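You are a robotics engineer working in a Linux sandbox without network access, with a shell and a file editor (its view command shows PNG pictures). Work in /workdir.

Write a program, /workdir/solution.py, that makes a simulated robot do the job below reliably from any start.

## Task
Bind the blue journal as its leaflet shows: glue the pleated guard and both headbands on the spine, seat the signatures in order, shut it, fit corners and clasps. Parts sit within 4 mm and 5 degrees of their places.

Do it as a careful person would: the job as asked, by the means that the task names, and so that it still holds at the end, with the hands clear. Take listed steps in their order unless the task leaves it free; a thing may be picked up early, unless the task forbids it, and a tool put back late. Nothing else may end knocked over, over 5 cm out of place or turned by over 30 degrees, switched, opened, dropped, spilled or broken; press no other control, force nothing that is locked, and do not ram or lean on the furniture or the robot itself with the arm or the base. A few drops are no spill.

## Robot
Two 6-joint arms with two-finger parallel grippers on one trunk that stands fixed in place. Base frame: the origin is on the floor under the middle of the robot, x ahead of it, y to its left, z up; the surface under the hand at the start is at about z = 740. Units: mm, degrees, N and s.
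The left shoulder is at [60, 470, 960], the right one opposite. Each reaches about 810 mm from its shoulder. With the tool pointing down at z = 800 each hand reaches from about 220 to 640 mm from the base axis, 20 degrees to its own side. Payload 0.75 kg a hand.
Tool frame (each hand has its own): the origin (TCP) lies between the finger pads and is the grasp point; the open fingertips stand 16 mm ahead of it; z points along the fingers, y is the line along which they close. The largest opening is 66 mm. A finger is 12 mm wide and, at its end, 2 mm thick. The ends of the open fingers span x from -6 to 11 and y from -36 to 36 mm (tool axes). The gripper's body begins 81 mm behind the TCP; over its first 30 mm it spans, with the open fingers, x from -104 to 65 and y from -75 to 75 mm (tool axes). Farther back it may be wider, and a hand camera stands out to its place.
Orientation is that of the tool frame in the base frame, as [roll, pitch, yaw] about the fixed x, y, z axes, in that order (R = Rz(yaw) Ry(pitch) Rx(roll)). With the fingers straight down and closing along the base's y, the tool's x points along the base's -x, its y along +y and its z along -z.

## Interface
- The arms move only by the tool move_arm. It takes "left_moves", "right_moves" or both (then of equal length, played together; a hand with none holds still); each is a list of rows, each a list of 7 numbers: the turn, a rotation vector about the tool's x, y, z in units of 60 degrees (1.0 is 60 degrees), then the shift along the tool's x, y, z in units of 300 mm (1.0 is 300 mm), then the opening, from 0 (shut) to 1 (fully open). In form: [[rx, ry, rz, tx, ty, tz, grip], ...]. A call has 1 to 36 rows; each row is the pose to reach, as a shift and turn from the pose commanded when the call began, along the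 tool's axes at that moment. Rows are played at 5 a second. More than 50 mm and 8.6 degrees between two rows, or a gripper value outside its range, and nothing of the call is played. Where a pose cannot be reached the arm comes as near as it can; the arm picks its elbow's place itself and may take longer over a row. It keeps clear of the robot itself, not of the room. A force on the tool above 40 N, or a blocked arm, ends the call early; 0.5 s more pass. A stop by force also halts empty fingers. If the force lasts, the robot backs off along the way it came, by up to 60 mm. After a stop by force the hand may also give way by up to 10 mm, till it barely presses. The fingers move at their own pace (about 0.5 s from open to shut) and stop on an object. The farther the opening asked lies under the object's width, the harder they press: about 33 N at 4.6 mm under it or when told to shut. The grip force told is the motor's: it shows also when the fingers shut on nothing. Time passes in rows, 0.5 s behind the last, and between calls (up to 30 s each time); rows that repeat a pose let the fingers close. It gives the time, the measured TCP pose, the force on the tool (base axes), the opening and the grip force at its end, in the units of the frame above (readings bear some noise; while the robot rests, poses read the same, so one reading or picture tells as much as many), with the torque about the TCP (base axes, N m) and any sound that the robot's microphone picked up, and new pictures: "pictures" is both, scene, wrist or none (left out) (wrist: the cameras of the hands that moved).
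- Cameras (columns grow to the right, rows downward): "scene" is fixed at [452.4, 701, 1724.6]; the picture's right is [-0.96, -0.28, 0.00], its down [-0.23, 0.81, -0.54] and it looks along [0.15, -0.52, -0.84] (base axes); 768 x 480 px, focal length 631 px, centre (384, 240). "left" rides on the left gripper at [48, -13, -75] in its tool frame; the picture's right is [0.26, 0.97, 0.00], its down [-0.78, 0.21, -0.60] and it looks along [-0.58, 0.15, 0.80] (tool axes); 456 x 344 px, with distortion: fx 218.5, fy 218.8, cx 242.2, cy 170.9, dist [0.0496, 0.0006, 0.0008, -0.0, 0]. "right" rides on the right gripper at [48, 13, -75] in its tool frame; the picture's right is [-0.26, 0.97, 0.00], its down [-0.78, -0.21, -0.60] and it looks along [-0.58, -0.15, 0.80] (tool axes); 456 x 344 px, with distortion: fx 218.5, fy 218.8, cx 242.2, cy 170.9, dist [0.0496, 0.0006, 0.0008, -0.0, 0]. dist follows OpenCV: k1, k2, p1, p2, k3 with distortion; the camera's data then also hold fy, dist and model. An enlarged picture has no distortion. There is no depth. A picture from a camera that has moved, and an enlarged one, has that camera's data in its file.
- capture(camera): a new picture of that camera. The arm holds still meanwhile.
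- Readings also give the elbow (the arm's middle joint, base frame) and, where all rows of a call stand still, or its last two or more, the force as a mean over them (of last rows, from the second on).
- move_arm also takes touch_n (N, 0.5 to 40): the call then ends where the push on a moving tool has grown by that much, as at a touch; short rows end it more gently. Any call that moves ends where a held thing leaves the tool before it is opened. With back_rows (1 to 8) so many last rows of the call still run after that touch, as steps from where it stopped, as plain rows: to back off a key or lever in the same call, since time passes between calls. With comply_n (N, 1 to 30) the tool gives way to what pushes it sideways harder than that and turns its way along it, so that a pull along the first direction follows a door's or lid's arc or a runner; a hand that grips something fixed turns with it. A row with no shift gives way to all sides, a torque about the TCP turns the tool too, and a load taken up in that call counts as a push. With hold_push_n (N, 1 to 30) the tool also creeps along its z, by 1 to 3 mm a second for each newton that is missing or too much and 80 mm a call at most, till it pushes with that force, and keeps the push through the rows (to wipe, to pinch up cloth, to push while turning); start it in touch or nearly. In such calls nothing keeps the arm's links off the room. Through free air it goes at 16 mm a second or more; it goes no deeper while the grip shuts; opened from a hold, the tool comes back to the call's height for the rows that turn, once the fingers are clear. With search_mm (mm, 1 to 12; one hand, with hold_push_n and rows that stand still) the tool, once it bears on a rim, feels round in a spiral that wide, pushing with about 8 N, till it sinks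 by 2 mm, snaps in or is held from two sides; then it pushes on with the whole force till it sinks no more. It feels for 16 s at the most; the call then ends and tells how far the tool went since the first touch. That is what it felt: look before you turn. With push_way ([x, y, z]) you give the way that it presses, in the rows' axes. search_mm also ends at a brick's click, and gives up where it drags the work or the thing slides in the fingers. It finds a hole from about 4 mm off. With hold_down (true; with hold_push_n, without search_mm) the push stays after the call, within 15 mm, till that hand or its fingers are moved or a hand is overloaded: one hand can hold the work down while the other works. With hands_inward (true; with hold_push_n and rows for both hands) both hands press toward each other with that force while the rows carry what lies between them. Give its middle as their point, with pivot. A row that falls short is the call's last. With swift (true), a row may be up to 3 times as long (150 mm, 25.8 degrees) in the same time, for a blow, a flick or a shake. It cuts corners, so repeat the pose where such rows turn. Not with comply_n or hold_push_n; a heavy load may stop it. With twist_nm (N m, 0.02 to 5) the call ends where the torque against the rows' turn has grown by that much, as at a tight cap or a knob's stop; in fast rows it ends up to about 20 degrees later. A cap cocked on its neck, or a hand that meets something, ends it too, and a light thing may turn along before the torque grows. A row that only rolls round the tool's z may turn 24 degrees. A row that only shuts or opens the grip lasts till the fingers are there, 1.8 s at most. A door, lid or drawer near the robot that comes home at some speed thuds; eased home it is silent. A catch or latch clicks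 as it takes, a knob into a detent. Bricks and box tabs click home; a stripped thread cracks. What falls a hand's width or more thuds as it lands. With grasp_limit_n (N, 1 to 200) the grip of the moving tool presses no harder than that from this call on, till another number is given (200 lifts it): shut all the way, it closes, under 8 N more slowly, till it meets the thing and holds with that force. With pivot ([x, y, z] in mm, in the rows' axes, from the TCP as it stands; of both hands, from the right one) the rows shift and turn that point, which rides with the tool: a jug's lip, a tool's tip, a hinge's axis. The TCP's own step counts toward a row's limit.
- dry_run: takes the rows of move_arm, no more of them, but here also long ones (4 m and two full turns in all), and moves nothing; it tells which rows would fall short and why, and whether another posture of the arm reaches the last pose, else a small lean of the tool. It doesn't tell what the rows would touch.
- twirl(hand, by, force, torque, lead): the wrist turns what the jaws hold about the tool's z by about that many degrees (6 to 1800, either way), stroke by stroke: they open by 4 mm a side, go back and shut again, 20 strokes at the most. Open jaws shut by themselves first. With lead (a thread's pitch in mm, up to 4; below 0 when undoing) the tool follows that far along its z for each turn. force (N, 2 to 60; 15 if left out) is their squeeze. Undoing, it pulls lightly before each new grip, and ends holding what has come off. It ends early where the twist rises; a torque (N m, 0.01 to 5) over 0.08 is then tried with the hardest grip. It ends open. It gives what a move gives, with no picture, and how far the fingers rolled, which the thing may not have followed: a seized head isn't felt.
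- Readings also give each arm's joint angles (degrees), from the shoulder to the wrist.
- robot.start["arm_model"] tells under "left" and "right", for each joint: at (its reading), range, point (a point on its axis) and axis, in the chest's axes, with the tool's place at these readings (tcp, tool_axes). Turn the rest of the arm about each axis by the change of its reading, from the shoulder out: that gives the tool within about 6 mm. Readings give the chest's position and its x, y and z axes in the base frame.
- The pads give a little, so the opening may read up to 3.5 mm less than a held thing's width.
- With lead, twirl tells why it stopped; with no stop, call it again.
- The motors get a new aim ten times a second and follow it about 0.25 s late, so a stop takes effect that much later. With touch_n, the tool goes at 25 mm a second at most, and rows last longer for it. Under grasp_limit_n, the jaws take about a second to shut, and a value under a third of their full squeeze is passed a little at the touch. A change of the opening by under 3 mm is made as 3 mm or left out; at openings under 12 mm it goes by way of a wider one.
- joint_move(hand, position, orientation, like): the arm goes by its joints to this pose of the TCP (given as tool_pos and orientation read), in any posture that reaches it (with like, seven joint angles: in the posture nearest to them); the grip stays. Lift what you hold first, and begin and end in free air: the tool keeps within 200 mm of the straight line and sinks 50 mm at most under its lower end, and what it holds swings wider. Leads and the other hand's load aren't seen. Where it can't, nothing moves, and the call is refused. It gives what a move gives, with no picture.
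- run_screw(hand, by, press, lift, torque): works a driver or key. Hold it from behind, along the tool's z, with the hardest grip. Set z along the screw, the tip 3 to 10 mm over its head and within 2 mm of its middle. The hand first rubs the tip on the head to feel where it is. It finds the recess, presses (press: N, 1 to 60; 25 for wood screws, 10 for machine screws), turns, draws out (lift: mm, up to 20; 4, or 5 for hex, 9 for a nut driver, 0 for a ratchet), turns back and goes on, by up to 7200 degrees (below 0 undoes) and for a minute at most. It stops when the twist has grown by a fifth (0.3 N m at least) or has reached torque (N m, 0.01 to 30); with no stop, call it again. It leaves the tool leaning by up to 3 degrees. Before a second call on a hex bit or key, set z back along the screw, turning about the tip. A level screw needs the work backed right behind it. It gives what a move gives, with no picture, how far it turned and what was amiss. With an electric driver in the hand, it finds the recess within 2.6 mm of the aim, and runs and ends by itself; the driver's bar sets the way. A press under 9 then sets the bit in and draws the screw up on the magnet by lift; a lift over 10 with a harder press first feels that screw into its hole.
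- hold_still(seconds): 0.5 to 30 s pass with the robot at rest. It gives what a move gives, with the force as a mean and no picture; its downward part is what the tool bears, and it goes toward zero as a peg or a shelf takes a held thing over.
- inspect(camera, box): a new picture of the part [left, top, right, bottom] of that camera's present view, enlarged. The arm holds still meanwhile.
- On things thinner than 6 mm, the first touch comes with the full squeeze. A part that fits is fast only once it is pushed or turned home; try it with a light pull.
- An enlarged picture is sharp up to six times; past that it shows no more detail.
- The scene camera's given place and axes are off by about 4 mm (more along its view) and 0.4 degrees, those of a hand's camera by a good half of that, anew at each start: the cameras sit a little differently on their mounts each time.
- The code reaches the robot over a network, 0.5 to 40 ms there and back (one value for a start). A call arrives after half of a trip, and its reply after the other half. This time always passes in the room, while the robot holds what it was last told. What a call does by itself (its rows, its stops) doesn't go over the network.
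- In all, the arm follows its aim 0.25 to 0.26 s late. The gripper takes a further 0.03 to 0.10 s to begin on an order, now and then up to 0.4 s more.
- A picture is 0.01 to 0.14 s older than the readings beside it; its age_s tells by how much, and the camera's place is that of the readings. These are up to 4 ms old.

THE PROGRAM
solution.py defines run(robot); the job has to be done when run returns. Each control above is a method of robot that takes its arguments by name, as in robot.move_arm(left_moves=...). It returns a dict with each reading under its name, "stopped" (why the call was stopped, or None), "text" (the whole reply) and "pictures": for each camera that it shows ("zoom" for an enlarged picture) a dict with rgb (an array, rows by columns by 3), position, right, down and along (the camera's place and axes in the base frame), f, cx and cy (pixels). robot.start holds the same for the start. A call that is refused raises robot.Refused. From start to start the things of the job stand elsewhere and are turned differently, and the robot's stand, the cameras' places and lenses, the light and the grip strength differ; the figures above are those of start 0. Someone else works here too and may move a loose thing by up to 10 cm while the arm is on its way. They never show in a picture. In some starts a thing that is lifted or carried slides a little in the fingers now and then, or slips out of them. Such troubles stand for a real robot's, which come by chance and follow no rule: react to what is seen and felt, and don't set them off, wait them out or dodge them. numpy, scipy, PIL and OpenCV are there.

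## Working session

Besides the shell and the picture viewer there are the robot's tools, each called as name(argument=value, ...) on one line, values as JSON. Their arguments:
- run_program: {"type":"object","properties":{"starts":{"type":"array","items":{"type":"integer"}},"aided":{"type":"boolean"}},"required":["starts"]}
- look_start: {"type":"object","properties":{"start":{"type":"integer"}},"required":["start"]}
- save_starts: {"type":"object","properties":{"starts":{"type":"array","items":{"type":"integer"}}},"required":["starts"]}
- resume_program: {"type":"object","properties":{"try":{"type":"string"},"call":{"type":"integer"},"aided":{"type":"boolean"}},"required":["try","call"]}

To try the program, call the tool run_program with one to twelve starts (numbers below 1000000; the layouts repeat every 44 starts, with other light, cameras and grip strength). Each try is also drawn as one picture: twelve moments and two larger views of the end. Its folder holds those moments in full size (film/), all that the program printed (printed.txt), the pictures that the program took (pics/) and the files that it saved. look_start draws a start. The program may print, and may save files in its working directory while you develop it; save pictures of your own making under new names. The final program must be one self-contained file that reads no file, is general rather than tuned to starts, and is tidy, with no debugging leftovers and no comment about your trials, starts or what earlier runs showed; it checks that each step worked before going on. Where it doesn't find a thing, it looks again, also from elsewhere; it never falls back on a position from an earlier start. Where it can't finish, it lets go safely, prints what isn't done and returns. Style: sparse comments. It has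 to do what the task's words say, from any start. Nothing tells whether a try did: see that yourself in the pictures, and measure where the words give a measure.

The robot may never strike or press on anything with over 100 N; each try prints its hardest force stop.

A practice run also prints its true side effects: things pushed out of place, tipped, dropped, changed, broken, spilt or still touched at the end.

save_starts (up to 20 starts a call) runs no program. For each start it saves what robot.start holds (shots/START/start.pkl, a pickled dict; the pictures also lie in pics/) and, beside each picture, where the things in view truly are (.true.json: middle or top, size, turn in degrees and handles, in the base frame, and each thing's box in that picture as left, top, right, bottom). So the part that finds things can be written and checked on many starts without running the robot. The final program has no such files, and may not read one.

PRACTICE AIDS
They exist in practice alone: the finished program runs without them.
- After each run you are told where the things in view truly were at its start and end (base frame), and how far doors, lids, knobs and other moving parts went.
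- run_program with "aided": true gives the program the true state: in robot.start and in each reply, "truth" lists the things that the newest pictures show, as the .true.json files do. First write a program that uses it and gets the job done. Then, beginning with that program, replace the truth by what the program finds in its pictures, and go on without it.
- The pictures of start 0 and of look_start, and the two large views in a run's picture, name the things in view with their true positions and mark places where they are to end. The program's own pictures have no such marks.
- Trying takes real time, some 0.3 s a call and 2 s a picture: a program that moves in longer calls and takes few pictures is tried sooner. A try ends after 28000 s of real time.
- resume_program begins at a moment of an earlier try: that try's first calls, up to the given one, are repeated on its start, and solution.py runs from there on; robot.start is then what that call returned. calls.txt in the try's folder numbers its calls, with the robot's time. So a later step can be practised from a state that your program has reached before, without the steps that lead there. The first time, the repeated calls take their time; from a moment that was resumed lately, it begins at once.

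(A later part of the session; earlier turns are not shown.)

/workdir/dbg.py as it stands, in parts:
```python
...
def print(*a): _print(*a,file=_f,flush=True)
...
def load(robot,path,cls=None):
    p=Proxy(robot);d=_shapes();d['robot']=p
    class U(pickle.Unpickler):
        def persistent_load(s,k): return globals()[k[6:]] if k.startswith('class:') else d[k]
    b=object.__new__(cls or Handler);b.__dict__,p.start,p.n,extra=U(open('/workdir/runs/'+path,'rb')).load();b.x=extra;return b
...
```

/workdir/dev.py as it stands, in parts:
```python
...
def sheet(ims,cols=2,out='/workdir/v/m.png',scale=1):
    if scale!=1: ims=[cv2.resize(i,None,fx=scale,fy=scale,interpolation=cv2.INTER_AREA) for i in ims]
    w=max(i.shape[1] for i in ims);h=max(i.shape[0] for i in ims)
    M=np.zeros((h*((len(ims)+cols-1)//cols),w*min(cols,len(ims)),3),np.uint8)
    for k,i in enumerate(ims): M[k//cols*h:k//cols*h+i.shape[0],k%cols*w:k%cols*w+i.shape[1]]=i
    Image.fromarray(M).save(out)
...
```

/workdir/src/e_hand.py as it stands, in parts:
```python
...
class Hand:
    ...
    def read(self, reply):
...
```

```bash
cd /workdir && cat src/f_bench.py src/g_grasp.py
```

```text
# ---------------------------------------------------------------- the bench: what is where, and how to get there

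FLAT = spread((1, 1, 0.02), (0.01, 0.01, 1))


def lean(angle, yaw=0):
    """The tool's axes when its fingers lean away from the robot."""
    return rot(yaw * Z) @ rot(-angle * Y) @ DOWN


def placed(bodies):
    return [(b.shape, b.T) for b in bodies]


def in_sight(eye, target, solids, but):
    """Whether nothing lies between the eye and the target, but within that distance of it."""
    far = np.linalg.norm(target - eye)
    return all(shape.cast(apply(inv(T), eye), ((target - eye) / far @ T[:3, :3])[None])[0][0] > far - but for shape, T in solids)


class Bench:
    def __init__(self, robot):
        self.robot = robot
        self.left, self.right = self.hands = Hand(robot, 'left'), Hand(robot, 'right')
        self.scene = Frame(picture_pose(robot.start['pictures']['scene']))
        self.table = Body('table', TABLE, pose([500, 0, LEVEL]))
        self.board = Body('binding board', BOARD, pose([500, 90, LEVEL]))
        self.spine = Body('case', SPINE, parent=self.board)
        self.spine.cov = self.spine.play = 0.2 * FLAT
        self.covers = [Body('front board', FRONT, parent=self.spine), Body('back board', BACK, parent=self.spine)]
        for cover, yaw in zip(self.covers, (0, 180)):
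            cover.local = pose(R=rot(yaw * Z)) @ pose(23 * Y)
        self.parts = []

    def add(self, name, shape, local, cov):
        part = Body(name, shape, self.board.T @ local, self.board)
        part.cov, part.play = cov, 0.1 * FLAT
        self.parts.append(part)
        return part

    def things(self, but=()):
        """All that stands on the table."""
        return [b for b in [self.table, self.board, self.spine] + self.covers + self.parts
                if b not in but and not any(b.rides(h.tool) for h in self.hands)]

    def everything(self):
        return self.things() + [b for h in self.hands for b in h.fingers + [h.palm, h.held] if b]

    def other(self, hand):
        return self.left if hand is self.right else self.right

    # -- seeing

    def scene_view(self, points=None):
        return zoomed(self.robot, 'scene', self.robot.start['pictures']['scene'], self.scene, points, 4)

    def marks(self):
        """The things whose places are known well enough to find a camera by them."""
        return [b for b in self.things([self.table]) if b.cov is None or np.trace(b.cov[:3, :3]) < 3]

    def locate(self, hand):
        """Finds the hand from its whole view; gives the view, or None if the bench doesn't look as expected."""
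        view, world, marks = hand.picture(), self.everything(), self.marks()
        T, cov = hand.prior()
        best = None
        for k in range(3):
            hand.tool.T = T
            if k or np.trace(cov[:3, :3]) > 9:
                search([view], marks, world, hand.tool, cov * (1 + k), tries=3000)
                search([view], marks, world, hand.tool, spread(2, 0.7))
            fit = refine([view], marks, world, {hand.tool: (T, cov)})
            if best is None or fit.share()[0] > best[0]:
                best = fit.share()[0], hand.tool.T
            if best[0] > 0.62:
                break
        hand.tool.T = best[1] if best[0] > 0.45 else T
        self.note('locate', view, hand, share=best[0], d=gap_between(best[1], T))
        return view if best[0] > 0.45 else None

    def look(self, hands, things=(), spots=None):
        """Fits the hands and the things to new pictures of the spots (lists of points; else the things themselves)."""
        views, priors = [], {}
        for hand in hands:
            priors[hand.tool] = hand.prior()
            whole = self.locate(hand)
            if whole is None:
                return None
            views += [whole] + [hand.picture(p) for p in spots or [b.corners for b in things]]
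        world = self.everything()
        was = {t: t.local.copy() for t in things}
        for thing in things:
            priors[thing] = thing.T, turned(thing.cov + thing.play, thing.parent.R)
            if np.trace(priors[thing][1][:3, :3]) > 6:
                search(views, [b for b in world if b.rides(thing)], world, thing, priors[thing][1])
        seen = self.marks() + [b for b in things if b not in self.marks()]
        fit = refine(views, seen, world, priors, widths=(5, 3, 1.8))
        for hand in hands:
            hand.learn(hand.tool.T, fit.cov[hand.tool])
        for thing in things:
            thing.cov = turned(fit.cov[thing], thing.parent.R.T)
        for v in views:
            self.note('look', v, fit=fit, things=things, priors=priors, was=was, last=v is views[-1])
        return fit

    def note(self, *a, **k):
        pass

    # -- moving

    def room(self, hand, T, gap=None, but=(), most=25.0):
        """How far the gripper at T, and what it holds, is from everything else."""
        mine = hand.solids(T, hand.gap if gap is None else gap)
        if hand.held and hand.held not in but:
            mine.append((hand.held.shape, T @ hand.held.local))
        other = self.other(hand)
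        return clearance(mine, placed(self.things(but) + other.fingers + [other.palm]), most)

    def bottom(self, hand, T):
        solids = hand.solids(T, 66) + ([(hand.held.shape, T @ hand.held.local)] if hand.held else [])
        return min(apply(P, shape.corners)[:, 2].min() for shape, P in solids)

    def raised(self, hand, T, height):
        """T lifted till nothing of the hand is under that height, and drawn in as far as the reach asks for."""
        T = pose(max(height - self.bottom(hand, T), 0) * Z) @ T
        inward = unit((shoulder(hand.side) - T[:3, 3]) * [1, 1, 0])
        while stretch(hand.side, T) > 585:
            T = pose(5 * inward) @ T
        return T

    def travel(self, hand, T):
        """To T through free air: directly where there is room, else over the top."""
        if hand.adrift:
            hand.step(hand.tool.T)
        start = hand.meant
        need = min(20, self.room(hand, start) - 3, self.room(hand, T) - 3)
        top = max(b.corners[:, 2].max() for b in self.things()) + 25
        for height in (None, top - 80, top - 40, top):
            if height is None:
                path = hand.arc(start, T)
            else:
                A, B = self.raised(hand, start, height), self.raised(hand, T, height)
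                path = hand.straight(start, A, 25) + hand.arc(A, B) + hand.straight(B, T, 20)
            dense = [q for a, b in zip([hand.goal] + path, path) for q in ((a + b) / 2, b)]
            if all(self.room(hand, hand.true_pose(q), most=need + 1) > need for q in dense):
                break
        if not hand.follow(path + path[-1:]):
            raise Trouble(f'the {hand.name} arm was stopped on its way')
        hand.adapt(0.35)

    def park(self, hand):
        self.travel(hand, pose([330, 330 * hand.side, 1000], lean(0, -20 * hand.side)))

    def viewpoint(self, hand, target, distance, dip=50, yaw=None, busy=()):
        """A pose from which the hand's camera sees the target from about that distance and direction, clear of the busy solids."""
        toward = target - shoulder(hand.side)
        yaw = np.degrees(np.arctan2(toward[1], toward[0])) if yaw is None else yaw
        camera, options = hand.camera.local, []
        for more, up, side, steeper, turn in product(range(0, 250, 25), (0.4, 0.25, 0.55), (0, -0.4, 0.4),
                                                     (0, -10, 10, 20, -20, 35), (0, -15, 15, -35, 35)):
            cost = more / 50 + abs(up - 0.4) * 3 + abs(side) + abs(steeper) / 12 + abs(turn) / 18
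            options.append((cost, distance + more, (side, -up, 1), dip + steeper, yaw + turn))
        for _, far, spot, down, way in sorted(options):
            sight = camera[:3, :3] @ unit(np.array(spot))
            level = DOWN @ sight
            R = lean(np.degrees(np.arctan2(-level[2], level[0])) - down)
            R = rot((way - np.degrees(np.arctan2((R @ sight)[1], (R @ sight)[0]))) * Z) @ R
            T = pose(target - R @ (camera[:3, 3] + sight * far), R)
            if (hand.ease(T) > 8 and in_sight(apply(T, camera[:3, 3]), target, placed(self.things()), 15)
                    and self.room(hand, T) > 20 and clearance(hand.solids(T, hand.gap), busy, 75) > 74):
                return T
        raise Trouble('there is no place to look from')


# ---------------------------------------------------------------- taking and setting down

Hold = namedtuple('Hold', 'point axis width cost')
Grip = namedtuple('Grip', 'pose width opening')
HOLDS = {
    GUARD: [Hold((x, 0, 9), Y, 37.4, abs(x) / 15) for x in (0, -20, 20, -40, 40)],
    BAND: [Hold((x, 0, 9), Y, 36, abs(x)) for x in (0, -1.5, 1.5)],
    CLASP: [Hold((0, 0, -6), Y, 57.8, 0)],
    CORNER: [Hold((-8, 0, -5), Y, 7.2, 0)],
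    BOTTLE: [Hold((0, 0, 70), rot(a * Z) @ Y, 34, 0) for a in range(0, 180, 15)],
    **{SIGNATURES[colour]: [Hold((tab, 0, 98), Y, 4.8, 0)] for colour, tab in TAB.items()}}


def pinching(point, R):
    return pose(np.asarray(point, float) - R @ PINCH, R)


def above(T, height):
    return pose(height * Z) @ T


def slant(T):
    return np.degrees(np.arccos(np.clip(-T[2, 2], -1, 1)))


class Handler(Bench):
    def plan(self, hand, part, goals, holds=None, lift=25):
        """The best (cost, grip, goal) to take the part and bring it to one of the goals, or None."""
        options = []
        for hold in holds or HOLDS[part.shape]:
            across = unit(np.cross(hold.axis, Z if abs(hold.axis[2]) < 0.5 else X))
            for z in (rot(turn * hold.axis) @ across for turn in range(0, 360, 5)):
                for y in (hold.axis, -hold.axis) if (part.R @ z)[2] < -0.45 else ():
                    G = pinching(hold.point, np.c_[np.cross(y, z), y, z])
                    first = min(hand.ease(above(part.T @ G, up)) for up in (0, lift))
                    for goal in goals if first > 2 else ():
                        ease = min(first, *(hand.ease(above(goal @ G, up)) for up in (0, lift)))
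                        if ease > 2 and slant(goal @ G) < 63:
                            cost = (slant(part.T @ G) / 25) ** 2 + (slant(goal @ G) / 25) ** 2 + 50 / ease + hold.cost
                            options.append((cost, G, hold.width, goal))
        best = None
        for cost, G, width, goal in sorted(options, key=lambda option: option[0]):
            if best and cost > best[0]:
                break
            there = min(self.room(hand, above(goal @ G, up), width + 3, [part], 4) for up in (0, 10, 30))
            for spare in (6, 4, 2.5) if there > 0 else ():
                opening = min(width + 2 * spare, 66)
                here = min(self.room(hand, above(part.T @ G, up), opening, most=4) for up in (0, 10, 25, 50))
                total = cost + 3 / max(here, 0.01) + 3 / there - 1.5
                if here > 0.7 and (best is None or total < best[0]):
                    best = total, Grip(G, width, opening), goal
        return best

    def entry(self, hand, T, gap):
        """How far over T the gripper is free to move about."""
        return next((up for up in range(4, 120, 2) if all(
            self.room(hand, pose(d + up * Z) @ T, gap, most=2) > 1.5 for d in 3 * np.array([X, -X, Y, -Y]))), 120)

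    def take(self, hand, part, grip, force=200):
        hand.jaws(grip.opening)
        up = max(self.entry(hand, part.T @ grip.pose, grip.opening), 8)
        self.travel(hand, self.hover(hand, part.T @ grip.pose, up + 40))
        self.look([hand], [part])
        self.travel(hand, above(part.T @ grip.pose, up + 12))
        hand.settle(above(part.T @ grip.pose, up), tries=1)
        self.look([hand], [part])
        miss = hand.settle(above(part.T @ grip.pose, up), tolerance=0.9)
        hand.step(part.T @ grip.pose)
        self.note('take', None, hand, miss=miss, end=gap_between(part.T @ grip.pose, hand.tool.T), up=up)
        hand.jaws(0, grasp_limit_n=force)
        self.clasped(hand, part, grip)

    def hover(self, hand, T, height):
        return self.raised(hand, above(T, height), 0)

    def clasped(self, hand, part, grip):
        """The shut fingers have centred the part and squared it to their faces."""
        part.attach(hand.tool)
        hand.held = part
        off = gap_between(part.local @ grip.pose @ pose(PINCH), pose(PINCH)) * [1, 0, 1, 0, 1, 0]
        part.local = nudge(pose(PINCH), off) @ inv(grip.pose @ pose(PINCH))
        reach = carry(part.local[:3, 3] - PINCH)
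        part.cov = reach @ spread((0.7, 0.3, 0.7), (0.7, 1.2, 0.7)) @ reach.T
        part.play = 0.25 * part.cov

    def watch(self, hand, target, T, dip=25, yaw=None):
        """Sets the other hand where it sees the target while this one works at T."""
        helper = self.other(hand)
        busy = [solid for up in (0, 60) for solid in hand.solids(above(T, up), 66)]
        view = self.viewpoint(helper, target, 230, dip, -70 * helper.side if yaw is None else yaw, busy)
        if np.abs(gap_between(view, helper.meant)).max() > 8:
            self.travel(helper, view)
        return helper

    def bring(self, hand, goal, up, also=(), spots=None, run=-12 * Z, tolerance=0.6):
        """Brings what the hand holds to that height over its goal, a function that gives the pose it is to have."""
        part = hand.held
        target = lambda: goal() @ inv(part.local)
        spot = lambda: spots() if spots else [np.vstack([part.corners, apply(goal(), part.shape.corners)])]
        helper = self.watch(hand, apply(above(goal(), up), part.shape.middle if not spots else np.zeros(3)), target())
        self.travel(hand, self.hover(hand, pose(-2 * run * [1, 1, 0]) @ target(), up + 30))
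        self.look([hand, helper], [part, self.spine, *also], spot())
        self.travel(hand, pose(-run) @ above(target(), up))
        hand.settle(above(target(), up), run, tries=1)
        self.look([hand, helper], [part, self.spine, *also], spot())
        miss = hand.settle(above(target(), up), run, tolerance)
        self.note('bring', None, hand, miss=miss)
        return target()

    def release(self, hand, parent, gap, up=40, height=None):
        """Lets go; with height, the part then stands upright at that height in its parent."""
        part, hand.held = hand.held, None
        part.attach(parent)
        part.cov, part.play = spread(1, 1), spread(0.2, 0.2)
        if height is not None:
            part.local = pose([*part.local[:2, 3], height], rot(heading(part.local) * Z))
            part.cov, part.play = 2 * FLAT, 0.1 * FLAT
        hand.jaws(gap)
        hand.shift(up * Z, 8)

    def drag(self, goal):
        """Slides the binding board to that pose, one hand on a corner stand and one on the rack."""
        grips = {self.right: Grip(pinching((-95, STANDS[1], 5), lean(0)), 4, 20),
                 self.left: Grip(pinching((-42, RACK[-1], -8), rot(-2 * X) @ lean(0)), 18, 24)}
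        for hand, grip in grips.items():
            hand.jaws(grip.opening)
            self.travel(hand, above(self.board.T @ grip.pose, 100))
            self.look([hand])
            T = self.board.T @ grip.pose
            hand.settle(above(T, 90), tolerance=1.5, tries=2)
            hand.line(above(T, 22), 10)
            self.look([hand], spots=[T[:3, 3] + box(25, 25, 25)])
            hand.settle(above(T, 12), -8 * Z, 1.0, 3)
            hand.step(T)
            hand.jaws(0, grasp_limit_n=200)
            if abs(hand.gap - grip.width) > 2.5:
                raise Trouble('no hold on the binding board')
        marks = apply(inv(self.board.T), [hand.tool.p for hand in grips])
        for _ in range(3):
            now, meant = self.board.T, [hand.meant for hand in grips]
            far = np.linalg.norm(apply(goal, marks) - apply(now, marks), axis=1).max()
            if far < 2.5:
                break
            steps = [between(now, goal, t) @ inv(now) for t in np.linspace(0, 1, int(far / 6) + 2)[1:]]
            play({hand: hand.orders([hand.joints_for(D @ T) for D in steps]) for hand, T in zip(grips, meant)})
            ends = np.array([hand.tool.p for hand in grips])
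            a, b = np.diff(ends, axis=0)[0], np.diff(marks, axis=0)[0]
            R = rot(np.degrees(np.arctan2(a[1], a[0]) - np.arctan2(b[1], b[0])) * Z)
            self.board.T = pose([*(ends.mean(0) - R @ marks.mean(0))[:2], LEVEL], R)
        for hand in grips:
            hand.relax()
        for hand, grip in grips.items():
            hand.jaws(grip.opening)
            hand.shift(100 * Z, 10)
            hand.cov[6:12, 6:12] += spread((1.5, 1.5, 0), (0, 0, 0.2))
```

```bash
cd /workdir && cat dbg.py e.py build.sh lg show.py
```

```text
import pickle, time
np.set_printoptions(precision=2,suppress=True,linewidth=190)
LOG=[];TAG=[''];_f=open('log.txt','w');_print=print
def print(*a): _print(*a,file=_f,flush=True)
def jpg(rgb): return cv2.imencode('.jpg',rgb,[1,92])[1]
def overlay(v,edges):
    im=cv2.resize(v.rgb,None,fx=2,fy=2,interpolation=cv2.INTER_CUBIC) if v.size[0]<600 else v.rgb.copy();S=im.shape[1]/v.size[0]
    for e in edges:
        if e.view is v:
            for (a,b),w in zip(v.project(e.points())[0],e.match(1.0)[1]): cv2.circle(im,(int(((a+.5)*S-.5)*16),int(((b+.5)*S-.5)*16)),20,(0,255,0) if w>.5 else (255,0,255),-1,cv2.LINE_AA,4)
    return im
def keep(name,v,hand=None,edges=None,**k):
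    LOG.append(dict(name=f'{len(LOG)}:{TAG[0]}:{name}',pic=dict(rgb=v.rgb,f=v.f,cx=v.centre[0]+.5,cy=v.centre[1]+.5),cam=v.camera.T.copy(),tool=hand and hand.tool.T.copy(),gap=hand and hand.gap,hand=hand and hand.name,shown=jpg(overlay(v,edges)) if edges else None,**k))
def dump(): pickle.dump(LOG,open('log.pkl','wb'))
def f6(d): return '['+' '.join(f'{a:.1f}' for a in d)+']'
def _note(self,kind,v,hand=None,**k):
    if kind=='locate':
        if k['share']<.62 or np.abs(k['d'][:3]).max()>3: print('  loc',len(LOG),hand.name,round(k['share'],2),f6(k['d']))
        if k['share']<=.45: keep('lost',v,hand)
    if kind not in('look','locate'): print(' ',kind,*[f'{a}={f6(x) if np.ndim(x) else x}' for a,x in k.items()])
    if kind=='look':
        h=[h for h in self.hands if h.camera is v.camera]
        keep(kind,v,h[0] if h else None,k['fit'].edges,world=[(b.name,b.T.copy()) for b in self.everything()])
        if k['last']: print(f'  look{len(LOG)-1}',TAG[0],round(k['fit'].share()[0],2),*[f"| {f.name} {k['fit'].share([x for x in self.everything() if x.rides(f)])[0]:.2f} {f6(gap_between(f.local,k['was'][f]))}" if isinstance(f,Body) else '| tool '+f6(gap_between(f.T,T)) for f,(T,c) in k['priors'].items()])
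Bench.note=_note
def alltruth(robot):
    out=[]
    for c in('scene','left','right'):
        for t in robot.capture(camera=c)['truth']:
            if not any(t['name']==u['name'] and np.abs(np.subtract(t['centre'],u['centre'])).max()<2 for u in out): out.append(t)
    return out
def truth(b,name='',cam='scene'):
    for t in b.robot.capture(camera=cam)['truth']:
        if name in t['name']: print('  T',t['name'],t['centre'],t.get('yaw'),t.get('tilt'),t.get('now',''))
def snap(b,name,p,r=60,h=None):
    P=np.array(p)+box(r,r,r/2);v=h.picture(P) if h else b.scene_view(P);keep(name,v,h);return v
def setup(robot):
    """aided start"""
    b=Handler(Proxy(robot));robot=b.robot
    for h in b.hands: h.find_mount()
    for h in b.hands: b.park(h)
    T=alltruth(robot);t=[t for t in T if ' board' in t['name']][0]
    c=np.array(t['pivot'])+[0,23 if 'back' in t['name'] else -23,0];b.board.T=pose(c);b.home=b.board.T.copy();small=spread([.7,.7,.3],[.7,.7,.7])
    b.sig={k:b.add(k,SIGNATURES[k],pose([-10,y,DECK]),spread([.5,.5,.05],[1,.05,.3])) for k,y in zip(ORDER,(274,198,350,236,312))}
    b.corners=[b.add('corner',CORNER,pose([x,y,14],rot(a*Z)),small) for y in STANDS for x,a in((-140,180),(-50,0))]
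    b.bottle=b.add('bottle',BOTTLE,pose([*HOLDER,DECK+12.3]),spread([.7,.7,.3],[1,1,.01]));b.bands=[];b.clasps=[]
    for t in T:
        for key,shape,z in(('guard',GUARD,0),('headband',BAND,0),('clasp',CLASP,19.3)):
            if key in t['name']:
                p=b.add(key,shape,pose([*(np.array(t['centre'])-c)[:2],DECK+z],rot((t['yaw']+90)*Z)),spread([.7,.7,.05],[.05,.05,1]))
                if key=='guard': b.guard=p
                else: (b.bands if key=='headband' else b.clasps).append(p)
    for h in b.hands:
        t=c+[0,h.side*50,0];y=np.degrees(np.arctan2(*(t-shoulder(h.side))[1::-1]))
        for yaw,dist in((y*.5,300),(y,220)):
            b.travel(h,b.viewpoint(h,t,dist,40,yaw));b.look([h])
        b.park(h)
    return b
import io,base64,zlib
class Proxy:
    def __init__(s,robot,n=0): s.r=robot;s.n=n;s.start=robot.start;s.Refused=robot.Refused
    def __getattr__(s,k):
        f=getattr(s.r,k)
        def g(**a):
            try: out=f(**a)
            except s.Refused as e: print('  >> REFUSED',k,str(e)[:300]);raise
            s.n+=1
            extra=[x for x in out['text'].split('\n') if x and not x.startswith(('left','right','chest','clock','picture','zoom'))] if k in('move_arm','joint_move','hold_still') else []
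            if extra: print('  >>',s.n,k,' / '.join(extra)[:300])
            return out
        return g
def _shapes():
    d={k:v for k,v in globals().items() if isinstance(v,Shape)};d.update({'s'+k:v for k,v in SIGNATURES.items()});d.update(f0=FINGERS[0],f1=FINGERS[1]);return d
def save(b,name,**extra):
    names={id(v):k for k,v in _shapes().items()};names[id(b.robot)]='robot';f=io.BytesIO()
    class P(pickle.Pickler):
        def persistent_id(s,o):
            if isinstance(o,type) and o.__name__ in globals() and globals()[o.__name__] is o and o.__module__==Frame.__module__: return 'class:'+o.__name__
            return names.get(id(o))
    st={k:v for k,v in b.robot.start.items() if k!='truth'}
    for h in b.hands: h.reply={k:v for k,v in h.reply.items() if k not in('pictures','truth')}
    P(f).dump((b.__dict__,st,b.robot.n,extra));open(f'ck_{name}.pkl','wb').write(f.getvalue());print('CHECKPOINT',name,'call',b.robot.n)
def load(robot,path,cls=None):
    p=Proxy(robot);d=_shapes();d['robot']=p
    class U(pickle.Unpickler):
        def persistent_load(s,k): return globals()[k[6:]] if k.startswith('class:') else d[k]
    b=object.__new__(cls or Handler);b.__dict__,p.start,p.n,extra=U(open('/workdir/runs/'+path,'rb')).load();b.x=extra;return b
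def where(b,p): return f6(gap_between(inv(b.spine.T)@p.T,np.eye(4)))
def fit_on(b,h,part,goals,press=5,force=200,up=6,lift=35,**k):
    cost,grip,goal=b.plan(h,part,[b.spine.T@g for g in goals]);print(part.name,'cost',round(cost,1),'slant',slant(part.T@grip.pose).round(),slant(goal@grip.pose).round(),'ease',round(h.ease(goal@grip.pose)),grip.opening,apply(grip.pose,PINCH))
    goal=inv(b.spine.T)@goal
    b.take(h,part,grip,force);print(' gap',h.gap,h.squeeze);h.shift(lift*Z,8)
    T=b.bring(h,lambda:b.spine.T@goal,up,**k);h.step(above(T,.5));print(' down',where(b,part),h.force)
    if press: h.press(-press*Z);print(' pressed',where(b,part),h.force)
    return grip,T
def run(robot):
  try:
    b=load(robot,'022_start7/ck_dragged.pkl');l,r=b.hands;robot=b.robot
    TAG[0]='bottle';home=b.bottle.local.copy()
    goals=[b.spine.T@pose([80,0,2],rot(a*Z)) for a in range(0,360,15)]
    cost,grip,goal=b.plan(r,b.bottle,goals,lift=50);R=goal[:3,:3];print('slant',slant(goal@grip.pose))
    b.take(r,b.bottle,grip,15);r.shift(50*Z,6)
    at=lambda p:pose(apply(b.spine.T,p),R)@inv(b.bottle.local)
    b.bring(r,lambda:pose(apply(b.spine.T,[-60,8,0]),R),8)
    r.line(at([-60,8,-6]),2,touch_n=3);z=apply(inv(b.spine.T),b.bottle.p);print('touch',z,r.force);r.shift(12*Z);r.step(r.tool.T)
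    for A,B in(([-65,8],[65,8]),([-65,-8],[65,-8]),([80.5,-12],[80.5,12]),([-80.5,-12],[-80.5,12])):
        A,B=np.array([*A,2]),np.array([*B,2]);run=5*unit(B-A)-5*Z
        b.travel(r,at(A+20*Z));m=r.settle(at(A+6*Z),run,.8,2);r.step(at(A));o=[apply(inv(b.spine.T),b.bottle.p)]
        n=int(np.linalg.norm(B-A)/20)+1
        for k in range(n): r.line(at(A+(B-A)*(k+1)/n),3);r.adapt(.4);o.append(apply(inv(b.spine.T),b.bottle.p))
        print('bead',*map(f6,o));r.shift(15*Z)
    print('clock',r.reply['clock'])
    T=b.board.T@home@inv(b.bottle.local);b.travel(r,above(T,60));b.look([r],[b.bottle]);T=b.board.T@home@inv(b.bottle.local)
    print(r.settle(above(T,40)));r.line(above(T,1),5);b.release(r,b.board,46,50);truth(b,'bottle')
    snap(b,'glued',b.spine.p,70,l);save(b,'glued')
    TAG[0]='guard';grip,T=fit_on(b,r,b.guard,[pose(),pose(R=rot(180*Z))],8);r.read(robot.hold_still(seconds=3));r.relax();b.release(r,b.spine,44,height=0);b.look([r,l],[b.guard,b.spine]);print(where(b,b.guard),'clock',r.reply['clock']);truth(b,'guard');save(b,'guard')
    for band,x in zip(b.bands,(81.3,-81.3)):
        x+=b.guard.local[0,3]*.7
        TAG[0]='band';grip,T=fit_on(b,r,band,[pose(x*X),pose(x*X,rot(180*Z))],6,up=21,also=[b.guard]);r.read(robot.hold_still(seconds=3));r.relax();b.release(r,b.spine,44,height=0);b.look([r,l],[band,b.spine]);print(where(b,band),'clock',r.reply['clock'])
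    b.park(r);truth(b,'band');snap(b,'done',b.spine.p,70,l);save(b,'bands')
  finally: dump()
#!/bin/bash
cd /workdir; cat src/[a-y]_*.py "$@" > solution.py; python3 -m py_compile solution.py
#!/bin/bash
# lg START [grep-regex]: the newest log of that start
d=$(ls -d /workdir/runs/*_start$1 | tail -1); grep -E "${2:-.}" $d/log.txt | cut -c1-${3:-220}
import sys,pickle,glob,re
exec(open('/workdir/dev.py').read())
d=sys.argv[1] if '/' in sys.argv[1] else sorted(glob.glob(f'/workdir/runs/*_start{sys.argv[1]}'))[-1]
raw=sys.argv[2].startswith('!')
L=[l for l in pickle.load(open(d+'/log.pkl','rb')) if re.search(sys.argv[2].lstrip('!'),l['name'])]
a=sys.argv[4].split(':') if len(sys.argv)>4 else ['','']
L=L[slice(*[int(x) if x else None for x in a])];cols=int(sys.argv[3]) if len(sys.argv)>3 else 3
ims=[];w=min(1400//cols,760)
for l in L:
    im=l['pic']['rgb'] if raw or l.get('shown') is None else cv2.imdecode(l['shown'],1);im=cv2.resize(im,(w,int(w*im.shape[0]/im.shape[1])),interpolation=cv2.INTER_AREA);cv2.putText(im,l['name'],(3,14),0,.5,(0,0,0),3);cv2.putText(im,l['name'],(3,14),0,.5,(255,255,0),1);ims.append(im)
sheet(ims,cols);print(d,len(ims))
```

```bash
cd /workdir && ./lg 7 . 230 | tail -40; cat dev.py; ls; ls v | head -50; nproc
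```

```text
slant 25.000000000122856
  look1 bottle 0.68 | tool [-0.0 0.5 0.4 -0.0 -0.2 0.1] | bottle 0.68 [0.4 -0.6 0.0 -1.1 -0.6 -0.0]
  look3 bottle 0.72 | tool [-0.2 -0.2 -0.1 -0.1 -0.0 0.1] | bottle 0.73 [-0.0 -0.0 0.0 0.0 -0.0 0.0]
  take miss=[-0.0 -0.3 -0.0 -0.2 0.1 0.1] end=[0.0 -0.4 -0.6 -0.2 0.2 0.2] up=8
  look7 bottle 0.82 | tool [0.0 -0.1 0.8 -0.1 0.1 -0.1] | tool [-1.4 1.0 -2.4 0.1 -0.0 0.2] | bottle 0.66 [0.7 0.8 -0.5 -0.7 1.4 0.6] | case 0.87 [0.1 0.4 0.0 0.0 -0.0 0.1]
  look11 bottle 0.82 | tool [0.2 -0.8 -0.3 -0.0 -0.0 0.0] | tool [-0.1 0.2 -0.2 0.0 0.0 0.0] | bottle 0.67 [0.1 0.0 0.1 0.1 0.0 0.3] | case 0.86 [0.3 -0.6 0.0 -0.0 -0.0 0.0]
  bring miss=[0.5 -0.1 -0.6 0.1 0.1 0.0]
  >> 92 move_arm stopped in row 8 (right hand): the force on the tool changed by as much as was asked; the commanded pose now lies on the row's line, as far along as the tool got
touch [-61.01   7.64  -0.89] [-0.3 -0.8  0.7]
bead [-64.9 9.0 2.2] [-46.7 8.3 2.0] [-28.3 7.6 2.2] [-9.5 8.3 1.1] [8.6 8.9 1.0] [27.1 7.7 1.5] [46.0 7.7 1.9] [64.3 8.0 1.0]
bead [-64.5 -7.8 2.3] [-46.3 -7.3 1.7] [-27.9 -8.7 1.3] [-9.8 -7.6 2.1] [9.0 -8.3 2.1] [27.9 -9.0 0.7] [46.0 -8.3 1.8] [64.8 -8.3 1.3]
bead [80.6 -10.3 2.5] [80.2 -0.9 0.8] [80.0 12.0 1.5]
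bead [-80.3 -11.1 2.5] [-81.2 -0.2 1.3] [-80.1 11.7 1.7]
clock 201.0
  look13 bottle 0.66 | tool [0.2 0.4 -0.2 -0.1 0.0 0.1] | bottle 0.67 [0.3 -0.2 -0.3 0.4 0.2 0.3]
[-0.47 -0.01  0.05 -0.04  0.04  0.01]
  T nozzle glue bottle [518.0, -375.0, 813.0] -89.0 1 
CHECKPOINT glued call 172
guard cost 2.0 slant 5.0 5.0 ease 29 49.4 [0. 0. 9.]
  look16 guard 0.76 | tool [-0.1 -0.7 0.0 0.1 -0.3 -0.3] | guard 0.78 [0.7 -0.2 -0.1 0.0 -0.0 -0.3]
  look18 guard 0.76 | tool [0.2 -0.4 -0.0 0.2 0.1 -0.2] | guard 0.76 [-0.4 -0.2 -0.1 -0.0 -0.0 -0.1]
  take miss=[-0.1 0.5 -0.0 0.0 -0.1 -0.1] end=[0.1 0.5 -0.2 0.0 -0.2 -0.1] up=8
 gap 36.7 32.9
  look22 guard 0.82 | tool [-0.1 -1.4 0.2 0.2 0.1 0.1] | tool [0.3 -1.7 0.4 -0.1 -0.2 -0.0] | guard 0.77 [-0.4 -0.1 -0.4 0.4 0.3 0.1] | case 0.88 [-0.4 -0.8 0.0 0.0 -0.0 -0.1]
  look26 guard 0.74 | tool [0.6 -1.3 -0.7 0.4 0.2 -0.2] | tool [-0.2 -0.0 -0.3 -0.0 0.0 0.0] | guard 0.62 [-0.5 -0.1 1.7 -1.6 -0.6 -0.5] | case 0.86 [0.5 -1.1 0.0 -0.0 -0.0 -0.1]
  bring miss=[-0.1 -0.5 -0.9 -0.0 0.2 0.1]
 down [-0.7 0.0 0.1 -0.0 -0.2 -0.1] [1.1 0.9 2.1]
 pressed [-1.3 -0.9 -2.1 -0.2 0.1 -0.3] [ 6.1  4.9 11. ]
  loc 27 left 0.52 [-0.5 0.3 0.1 0.1 0.1 0.0]
  look32 guard 0.76 | tool [1.9 -4.3 0.7 -0.1 0.2 -0.3] | tool [0.7 -0.7 -0.8 0.1 0.2 -0.1] | guard 0.68 [0.9 -0.9 0.0 -0.0 -0.0 -0.5] | case 0.79 [0.7 -3.4 0.1 -0.0 -0.0 -0.2]
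[-0.6 -2.2 0.0 -0.0 -0.0 -0.8] clock 282.7
  T pleated guard [451.0, -43.0, 784.0] -91.0 1 
CHECKPOINT guard call 228
import glob,pickle,time,json,sys
for f in sorted(glob.glob('/workdir/src/[a-y]_*.py')): exec(compile(open(f).read(),f,'exec'))
from PIL import Image
np.set_printoptions(precision=2,suppress=True,linewidth=170)
def campose(p): return pose(p['position'],Rotation.from_matrix(np.array([p['right'],p['down'],p['along']]).T).as_matrix())
def draw(view,bodies,world=None,S=2,fit=None):
    im=cv2.resize(view.rgb,None,fx=S,fy=S,interpolation=cv2.INTER_CUBIC)
    for e in outline([view],bodies,world or bodies,most=600):
        e.measure(4);t=e.match(1.0)[1]
        for (u,v),w in zip(e.uv,t): cv2.circle(im,(int(((u+.5)*S-.5)*16),int(((v+.5)*S-.5)*16)),14,(0,255,0) if w>.5 else (255,0,255),-1,cv2.LINE_AA,4)
    return im
def sheet(ims,cols=2,out='/workdir/v/m.png',scale=1):
    if scale!=1: ims=[cv2.resize(i,None,fx=scale,fy=scale,interpolation=cv2.INTER_AREA) for i in ims]
    w=max(i.shape[1] for i in ims);h=max(i.shape[0] for i in ims)
    M=np.zeros((h*((len(ims)+cols-1)//cols),w*min(cols,len(ims)),3),np.uint8)
    for k,i in enumerate(ims): M[k//cols*h:k//cols*h+i.shape[0],k%cols*w:k%cols*w+i.shape[1]]=i
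    Image.fromarray(M).save(out)
def toolpose(r,h): return pose(r[h+'_tool_pos'],Rotation.from_euler('xyz',r[h+'_orientation'],degrees=True).as_matrix())
def plot(rows,out='/workdir/v/m.png',W=1400,H=170):
    M=np.full((H*len(rows),W,3),255,np.uint8)
    for r,ser in enumerate(rows):
        lo=min(np.min(s) for s in ser);hi=max(np.max(s) for s in ser)+1e-9
        yy=lambda v:int(r*H+H-8-(v-lo)/(hi-lo)*(H-16))
        st=10**np.floor(np.log10(hi-lo));st=st/2 if (hi-lo)/st<3 else st
        for g in np.arange(np.ceil(lo/st)*st,hi,st): cv2.line(M,(40,yy(g)),(W,yy(g)),(220,220,220));cv2.putText(M,f'{g:.3g}',(0,yy(g)+4),0,.35,(0,0,0))
        for s,c in zip(ser,[(0,0,0),(255,0,0),(0,150,0),(0,0,255),(200,0,200),(0,180,180)]):
            P=np.array([(int(40+i*(W-50)/max(len(s)-1,1)),yy(v)) for i,v in enumerate(s)],np.int32)
            cv2.polylines(M,[P],False,c,1,cv2.LINE_AA)
            for p in P: cv2.circle(M,tuple(p.tolist()),2,c,-1)
        cv2.line(M,(0,r*H),(W,r*H),(0,0,0))
    Image.fromarray(M).save(out)
__pycache__
base0.py
build.sh
cal.pkl
dbg.py
dev.py
e.py
fing.pkl
fitp.py
fm.pkl
kin.py
lg
mont.py
o.txt
pics
runs
shots
show.py
solution.py
src
start0
t1.py
t10.py
t11.py
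t12.py
t13.py
t14.py
t15.py
t16.py
t17.py
t18.py
t19.py
t2.py
t20.py
t21.py
t22.py
t23.py
t3.py
t4.py
t5.py
t6.py
t7.py
t8.py
t9.py
v
leaf.png
m.png
s1.png
s2.png
2
```

View /workdir/v/leaf.png

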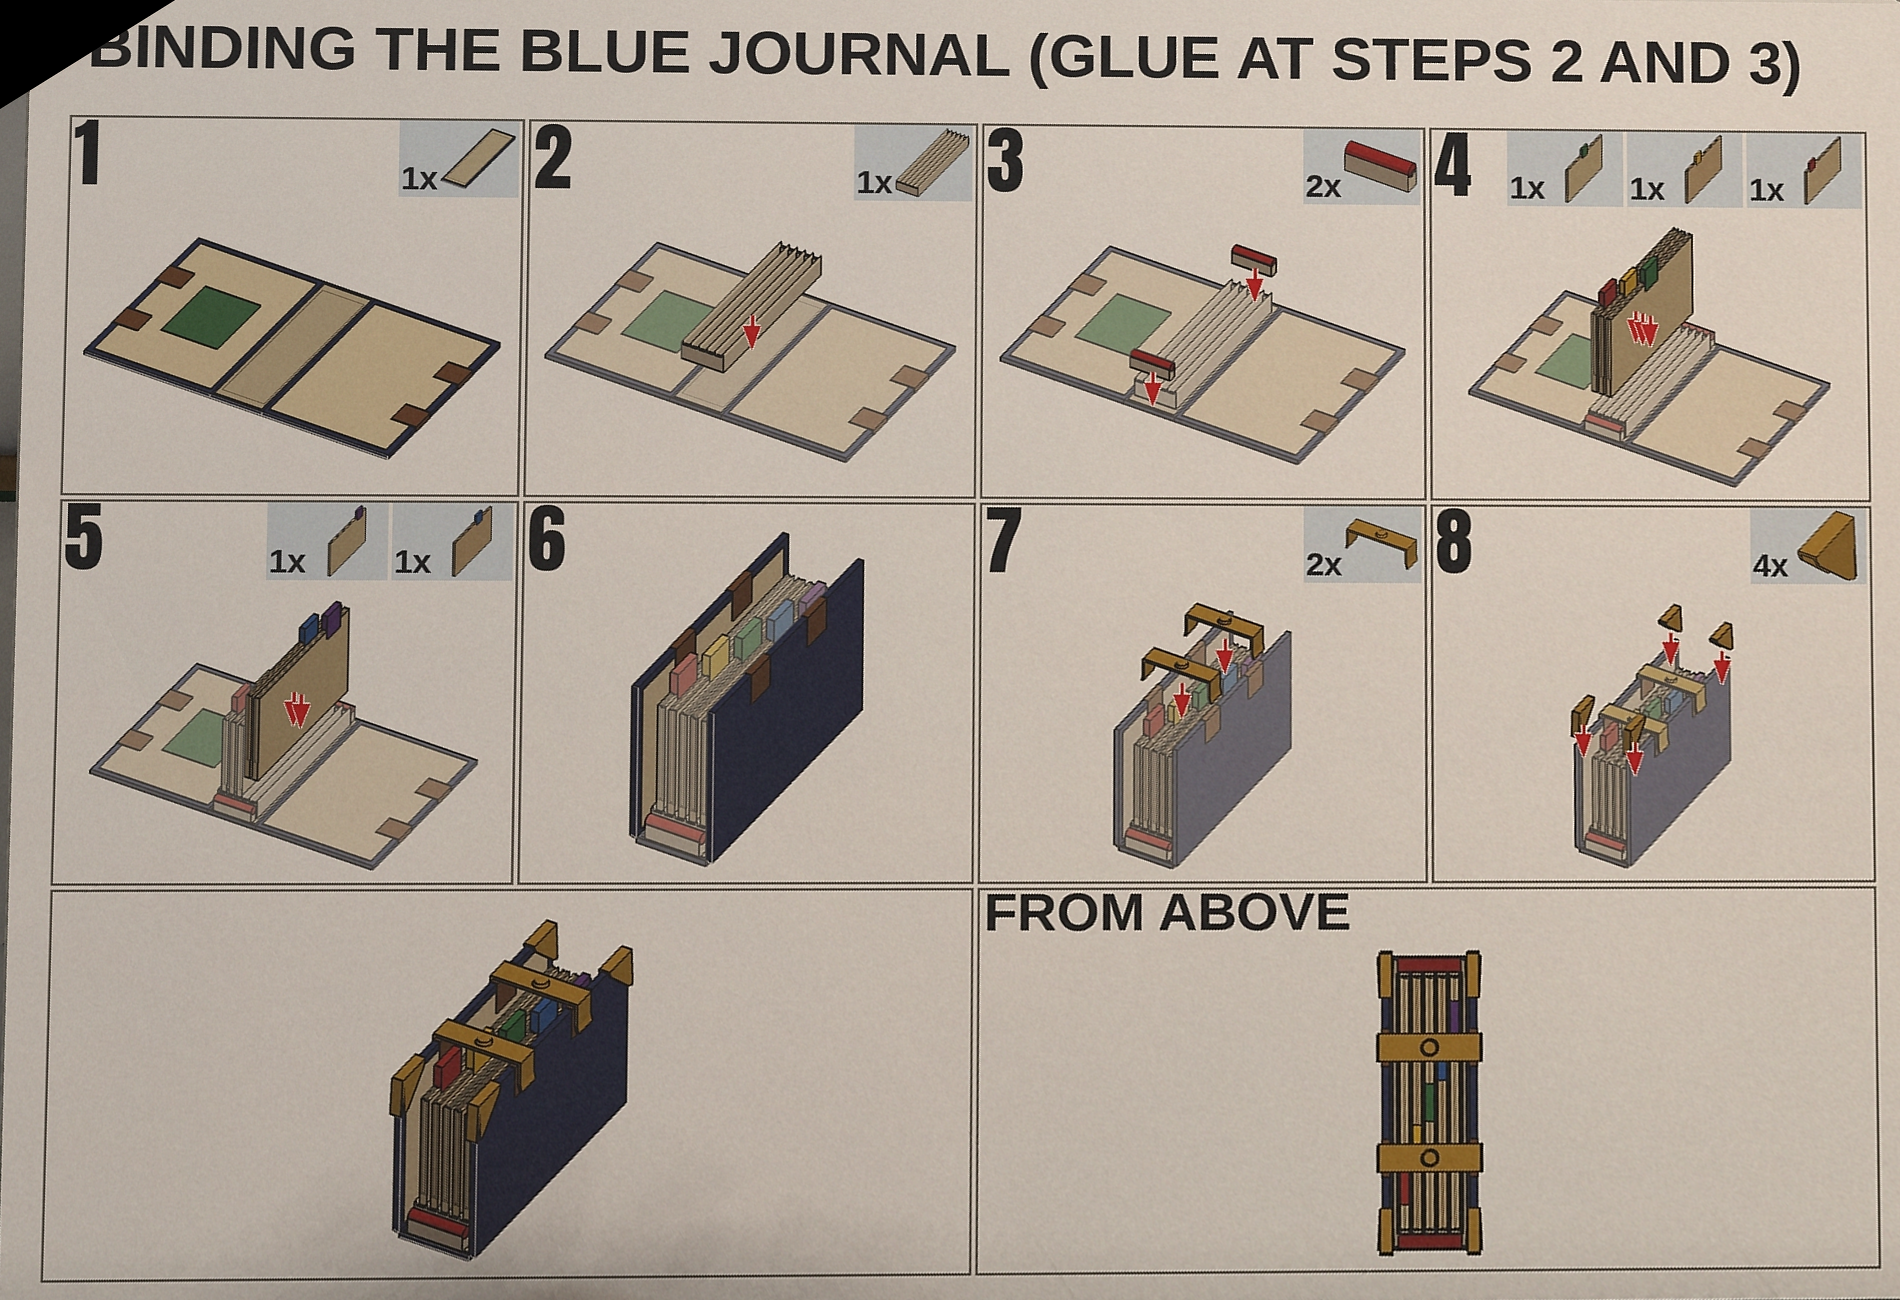

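View /workdir/start0/pics/000_scene.png

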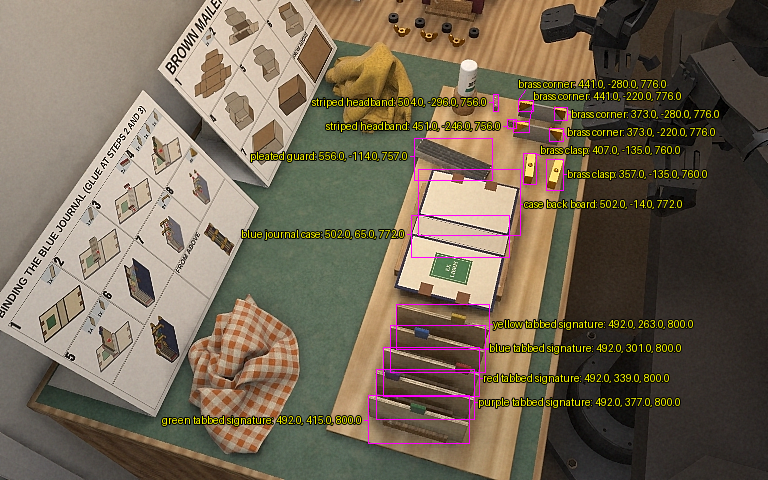

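```bash
cd /workdir && python3 show.py 7 '^(2[89]|3[0-2]):' 2; tail -30 runs/023_start7/printed.txt | cut -c1-200; ls runs/023_start7
```

```text
/workdir/runs/023_start7 5
Traceback (most recent call last):
  File "solution.py", line 1282, in run
    TAG[0]='band';grip,T=fit_on(b,r,band,[pose(x*X),pose(x*X,rot(180*Z))],6,up=21,also=[b.guard]);r.read(robot.hold_still(seconds=3));r.relax();b.release(r,b.spine,44,height=0);b.look([r,l],[band,b.sp
                         ~~~~~~^^^^^^^^^^^^^^^^^^^^^^^^^^^^^^^^^^^^^^^^^^^^^^^^^^^^^^^^^^^^^^^^^^
  File "solution.py", line 1253, in fit_on
    cost,grip,goal=b.plan(h,part,[b.spine.T@g for g in goals]);print(part.name,'cost',round(cost,1),'slant',slant(part.T@grip.pose).round(),slant(goal@grip.pose).round(),'ease',round(h.ease(goal@grip.
    ^^^^^^^^^^^^^^
TypeError: cannot unpack non-iterable NoneType object
calls.txt
ck_glued.pkl
ck_guard.pkl
film
film.png
log.pkl
log.txt
pics
printed.txt
solution.py
```

View /workdir/v/m.png

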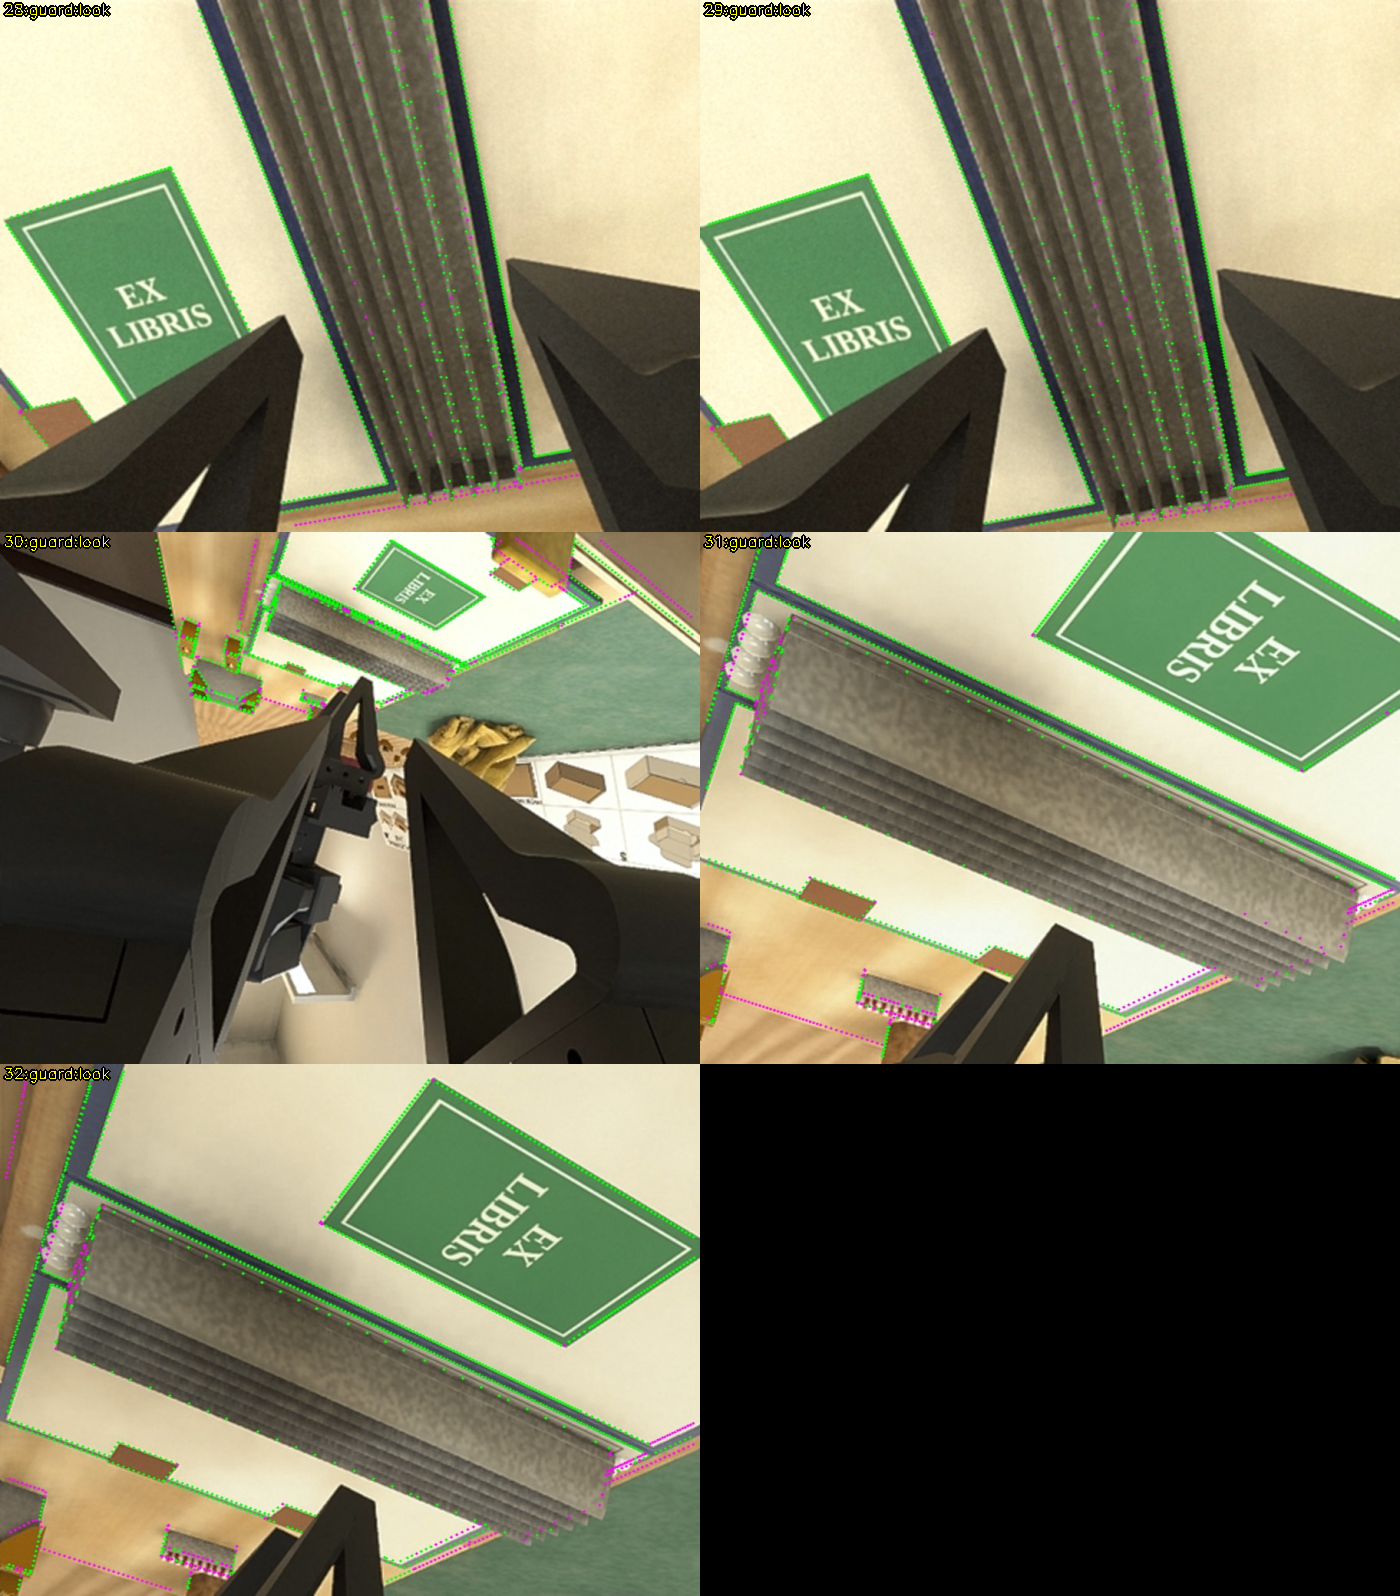

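```bash
cd /workdir && cat > t24.py <<'E'
exec(open('dev.py').read())
L=pickle.load(open('runs/023_start7/log.pkl','rb'))
for l in L[19:]: print(l['name'],l['hand'],round(l['pic']['f']),l['tool'][:3,3] if l['tool'] is not None else '')
a,b=L[25]['pic']['rgb'],L[29+1]['pic']['rgb'] 
a=[l for l in L[23:27] if l['hand']=='left'][0]['pic']['rgb'];b=[l for l in L[27:] if l['hand']=='left'][0]['pic']['rgb']
g=lambda x:cv2.cvtColor(x,cv2.COLOR_RGB2GRAY)
m=np.dstack([g(a),g(b),g(b)]);h,w=m.shape[:2]
sheet([cv2.resize(m[:h//2,w//5:],None,fx=1400/(w*.8),fy=1400/(w*.8),interpolation=cv2.INTER_CUBIC)],1)
E
python3 t24.py; grep -n -i "case\|board" runs/023_start7/calls.txt | head -3; tail -5 runs/023_start7/calls.txt | cut -c1-200
```

```text
19:guard:look right 227 [444.62 -43.29 825.13]
20:guard:look right 282 [444.62 -43.29 825.13]
21:guard:look left 227 [396.74 134.73 912.24]
22:guard:look left 702 [396.74 134.73 912.24]
23:guard:look right 227 [448.94 -44.03 799.08]
24:guard:look right 282 [448.94 -44.03 799.08]
25:guard:look left 227 [396.57 134.69 911.92]
26:guard:look left 738 [396.57 134.69 911.92]
27:guard:look right 227 [446.84 -49.92 831.07]
28:guard:look right 336 [446.84 -49.92 831.07]
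29:guard:look right 349 [446.84 -49.92 831.07]
30:guard:look left 227 [397.25 134.01 911.16]
31:guard:look left 749 [397.25 134.01 911.16]
32:guard:look left 679 [397.25 134.01 911.16]
224 282.9 s inspect
225 282.9 s inspect
226 283.8 s inspect
227 283.8 s inspect
228 284.9 s capture
```

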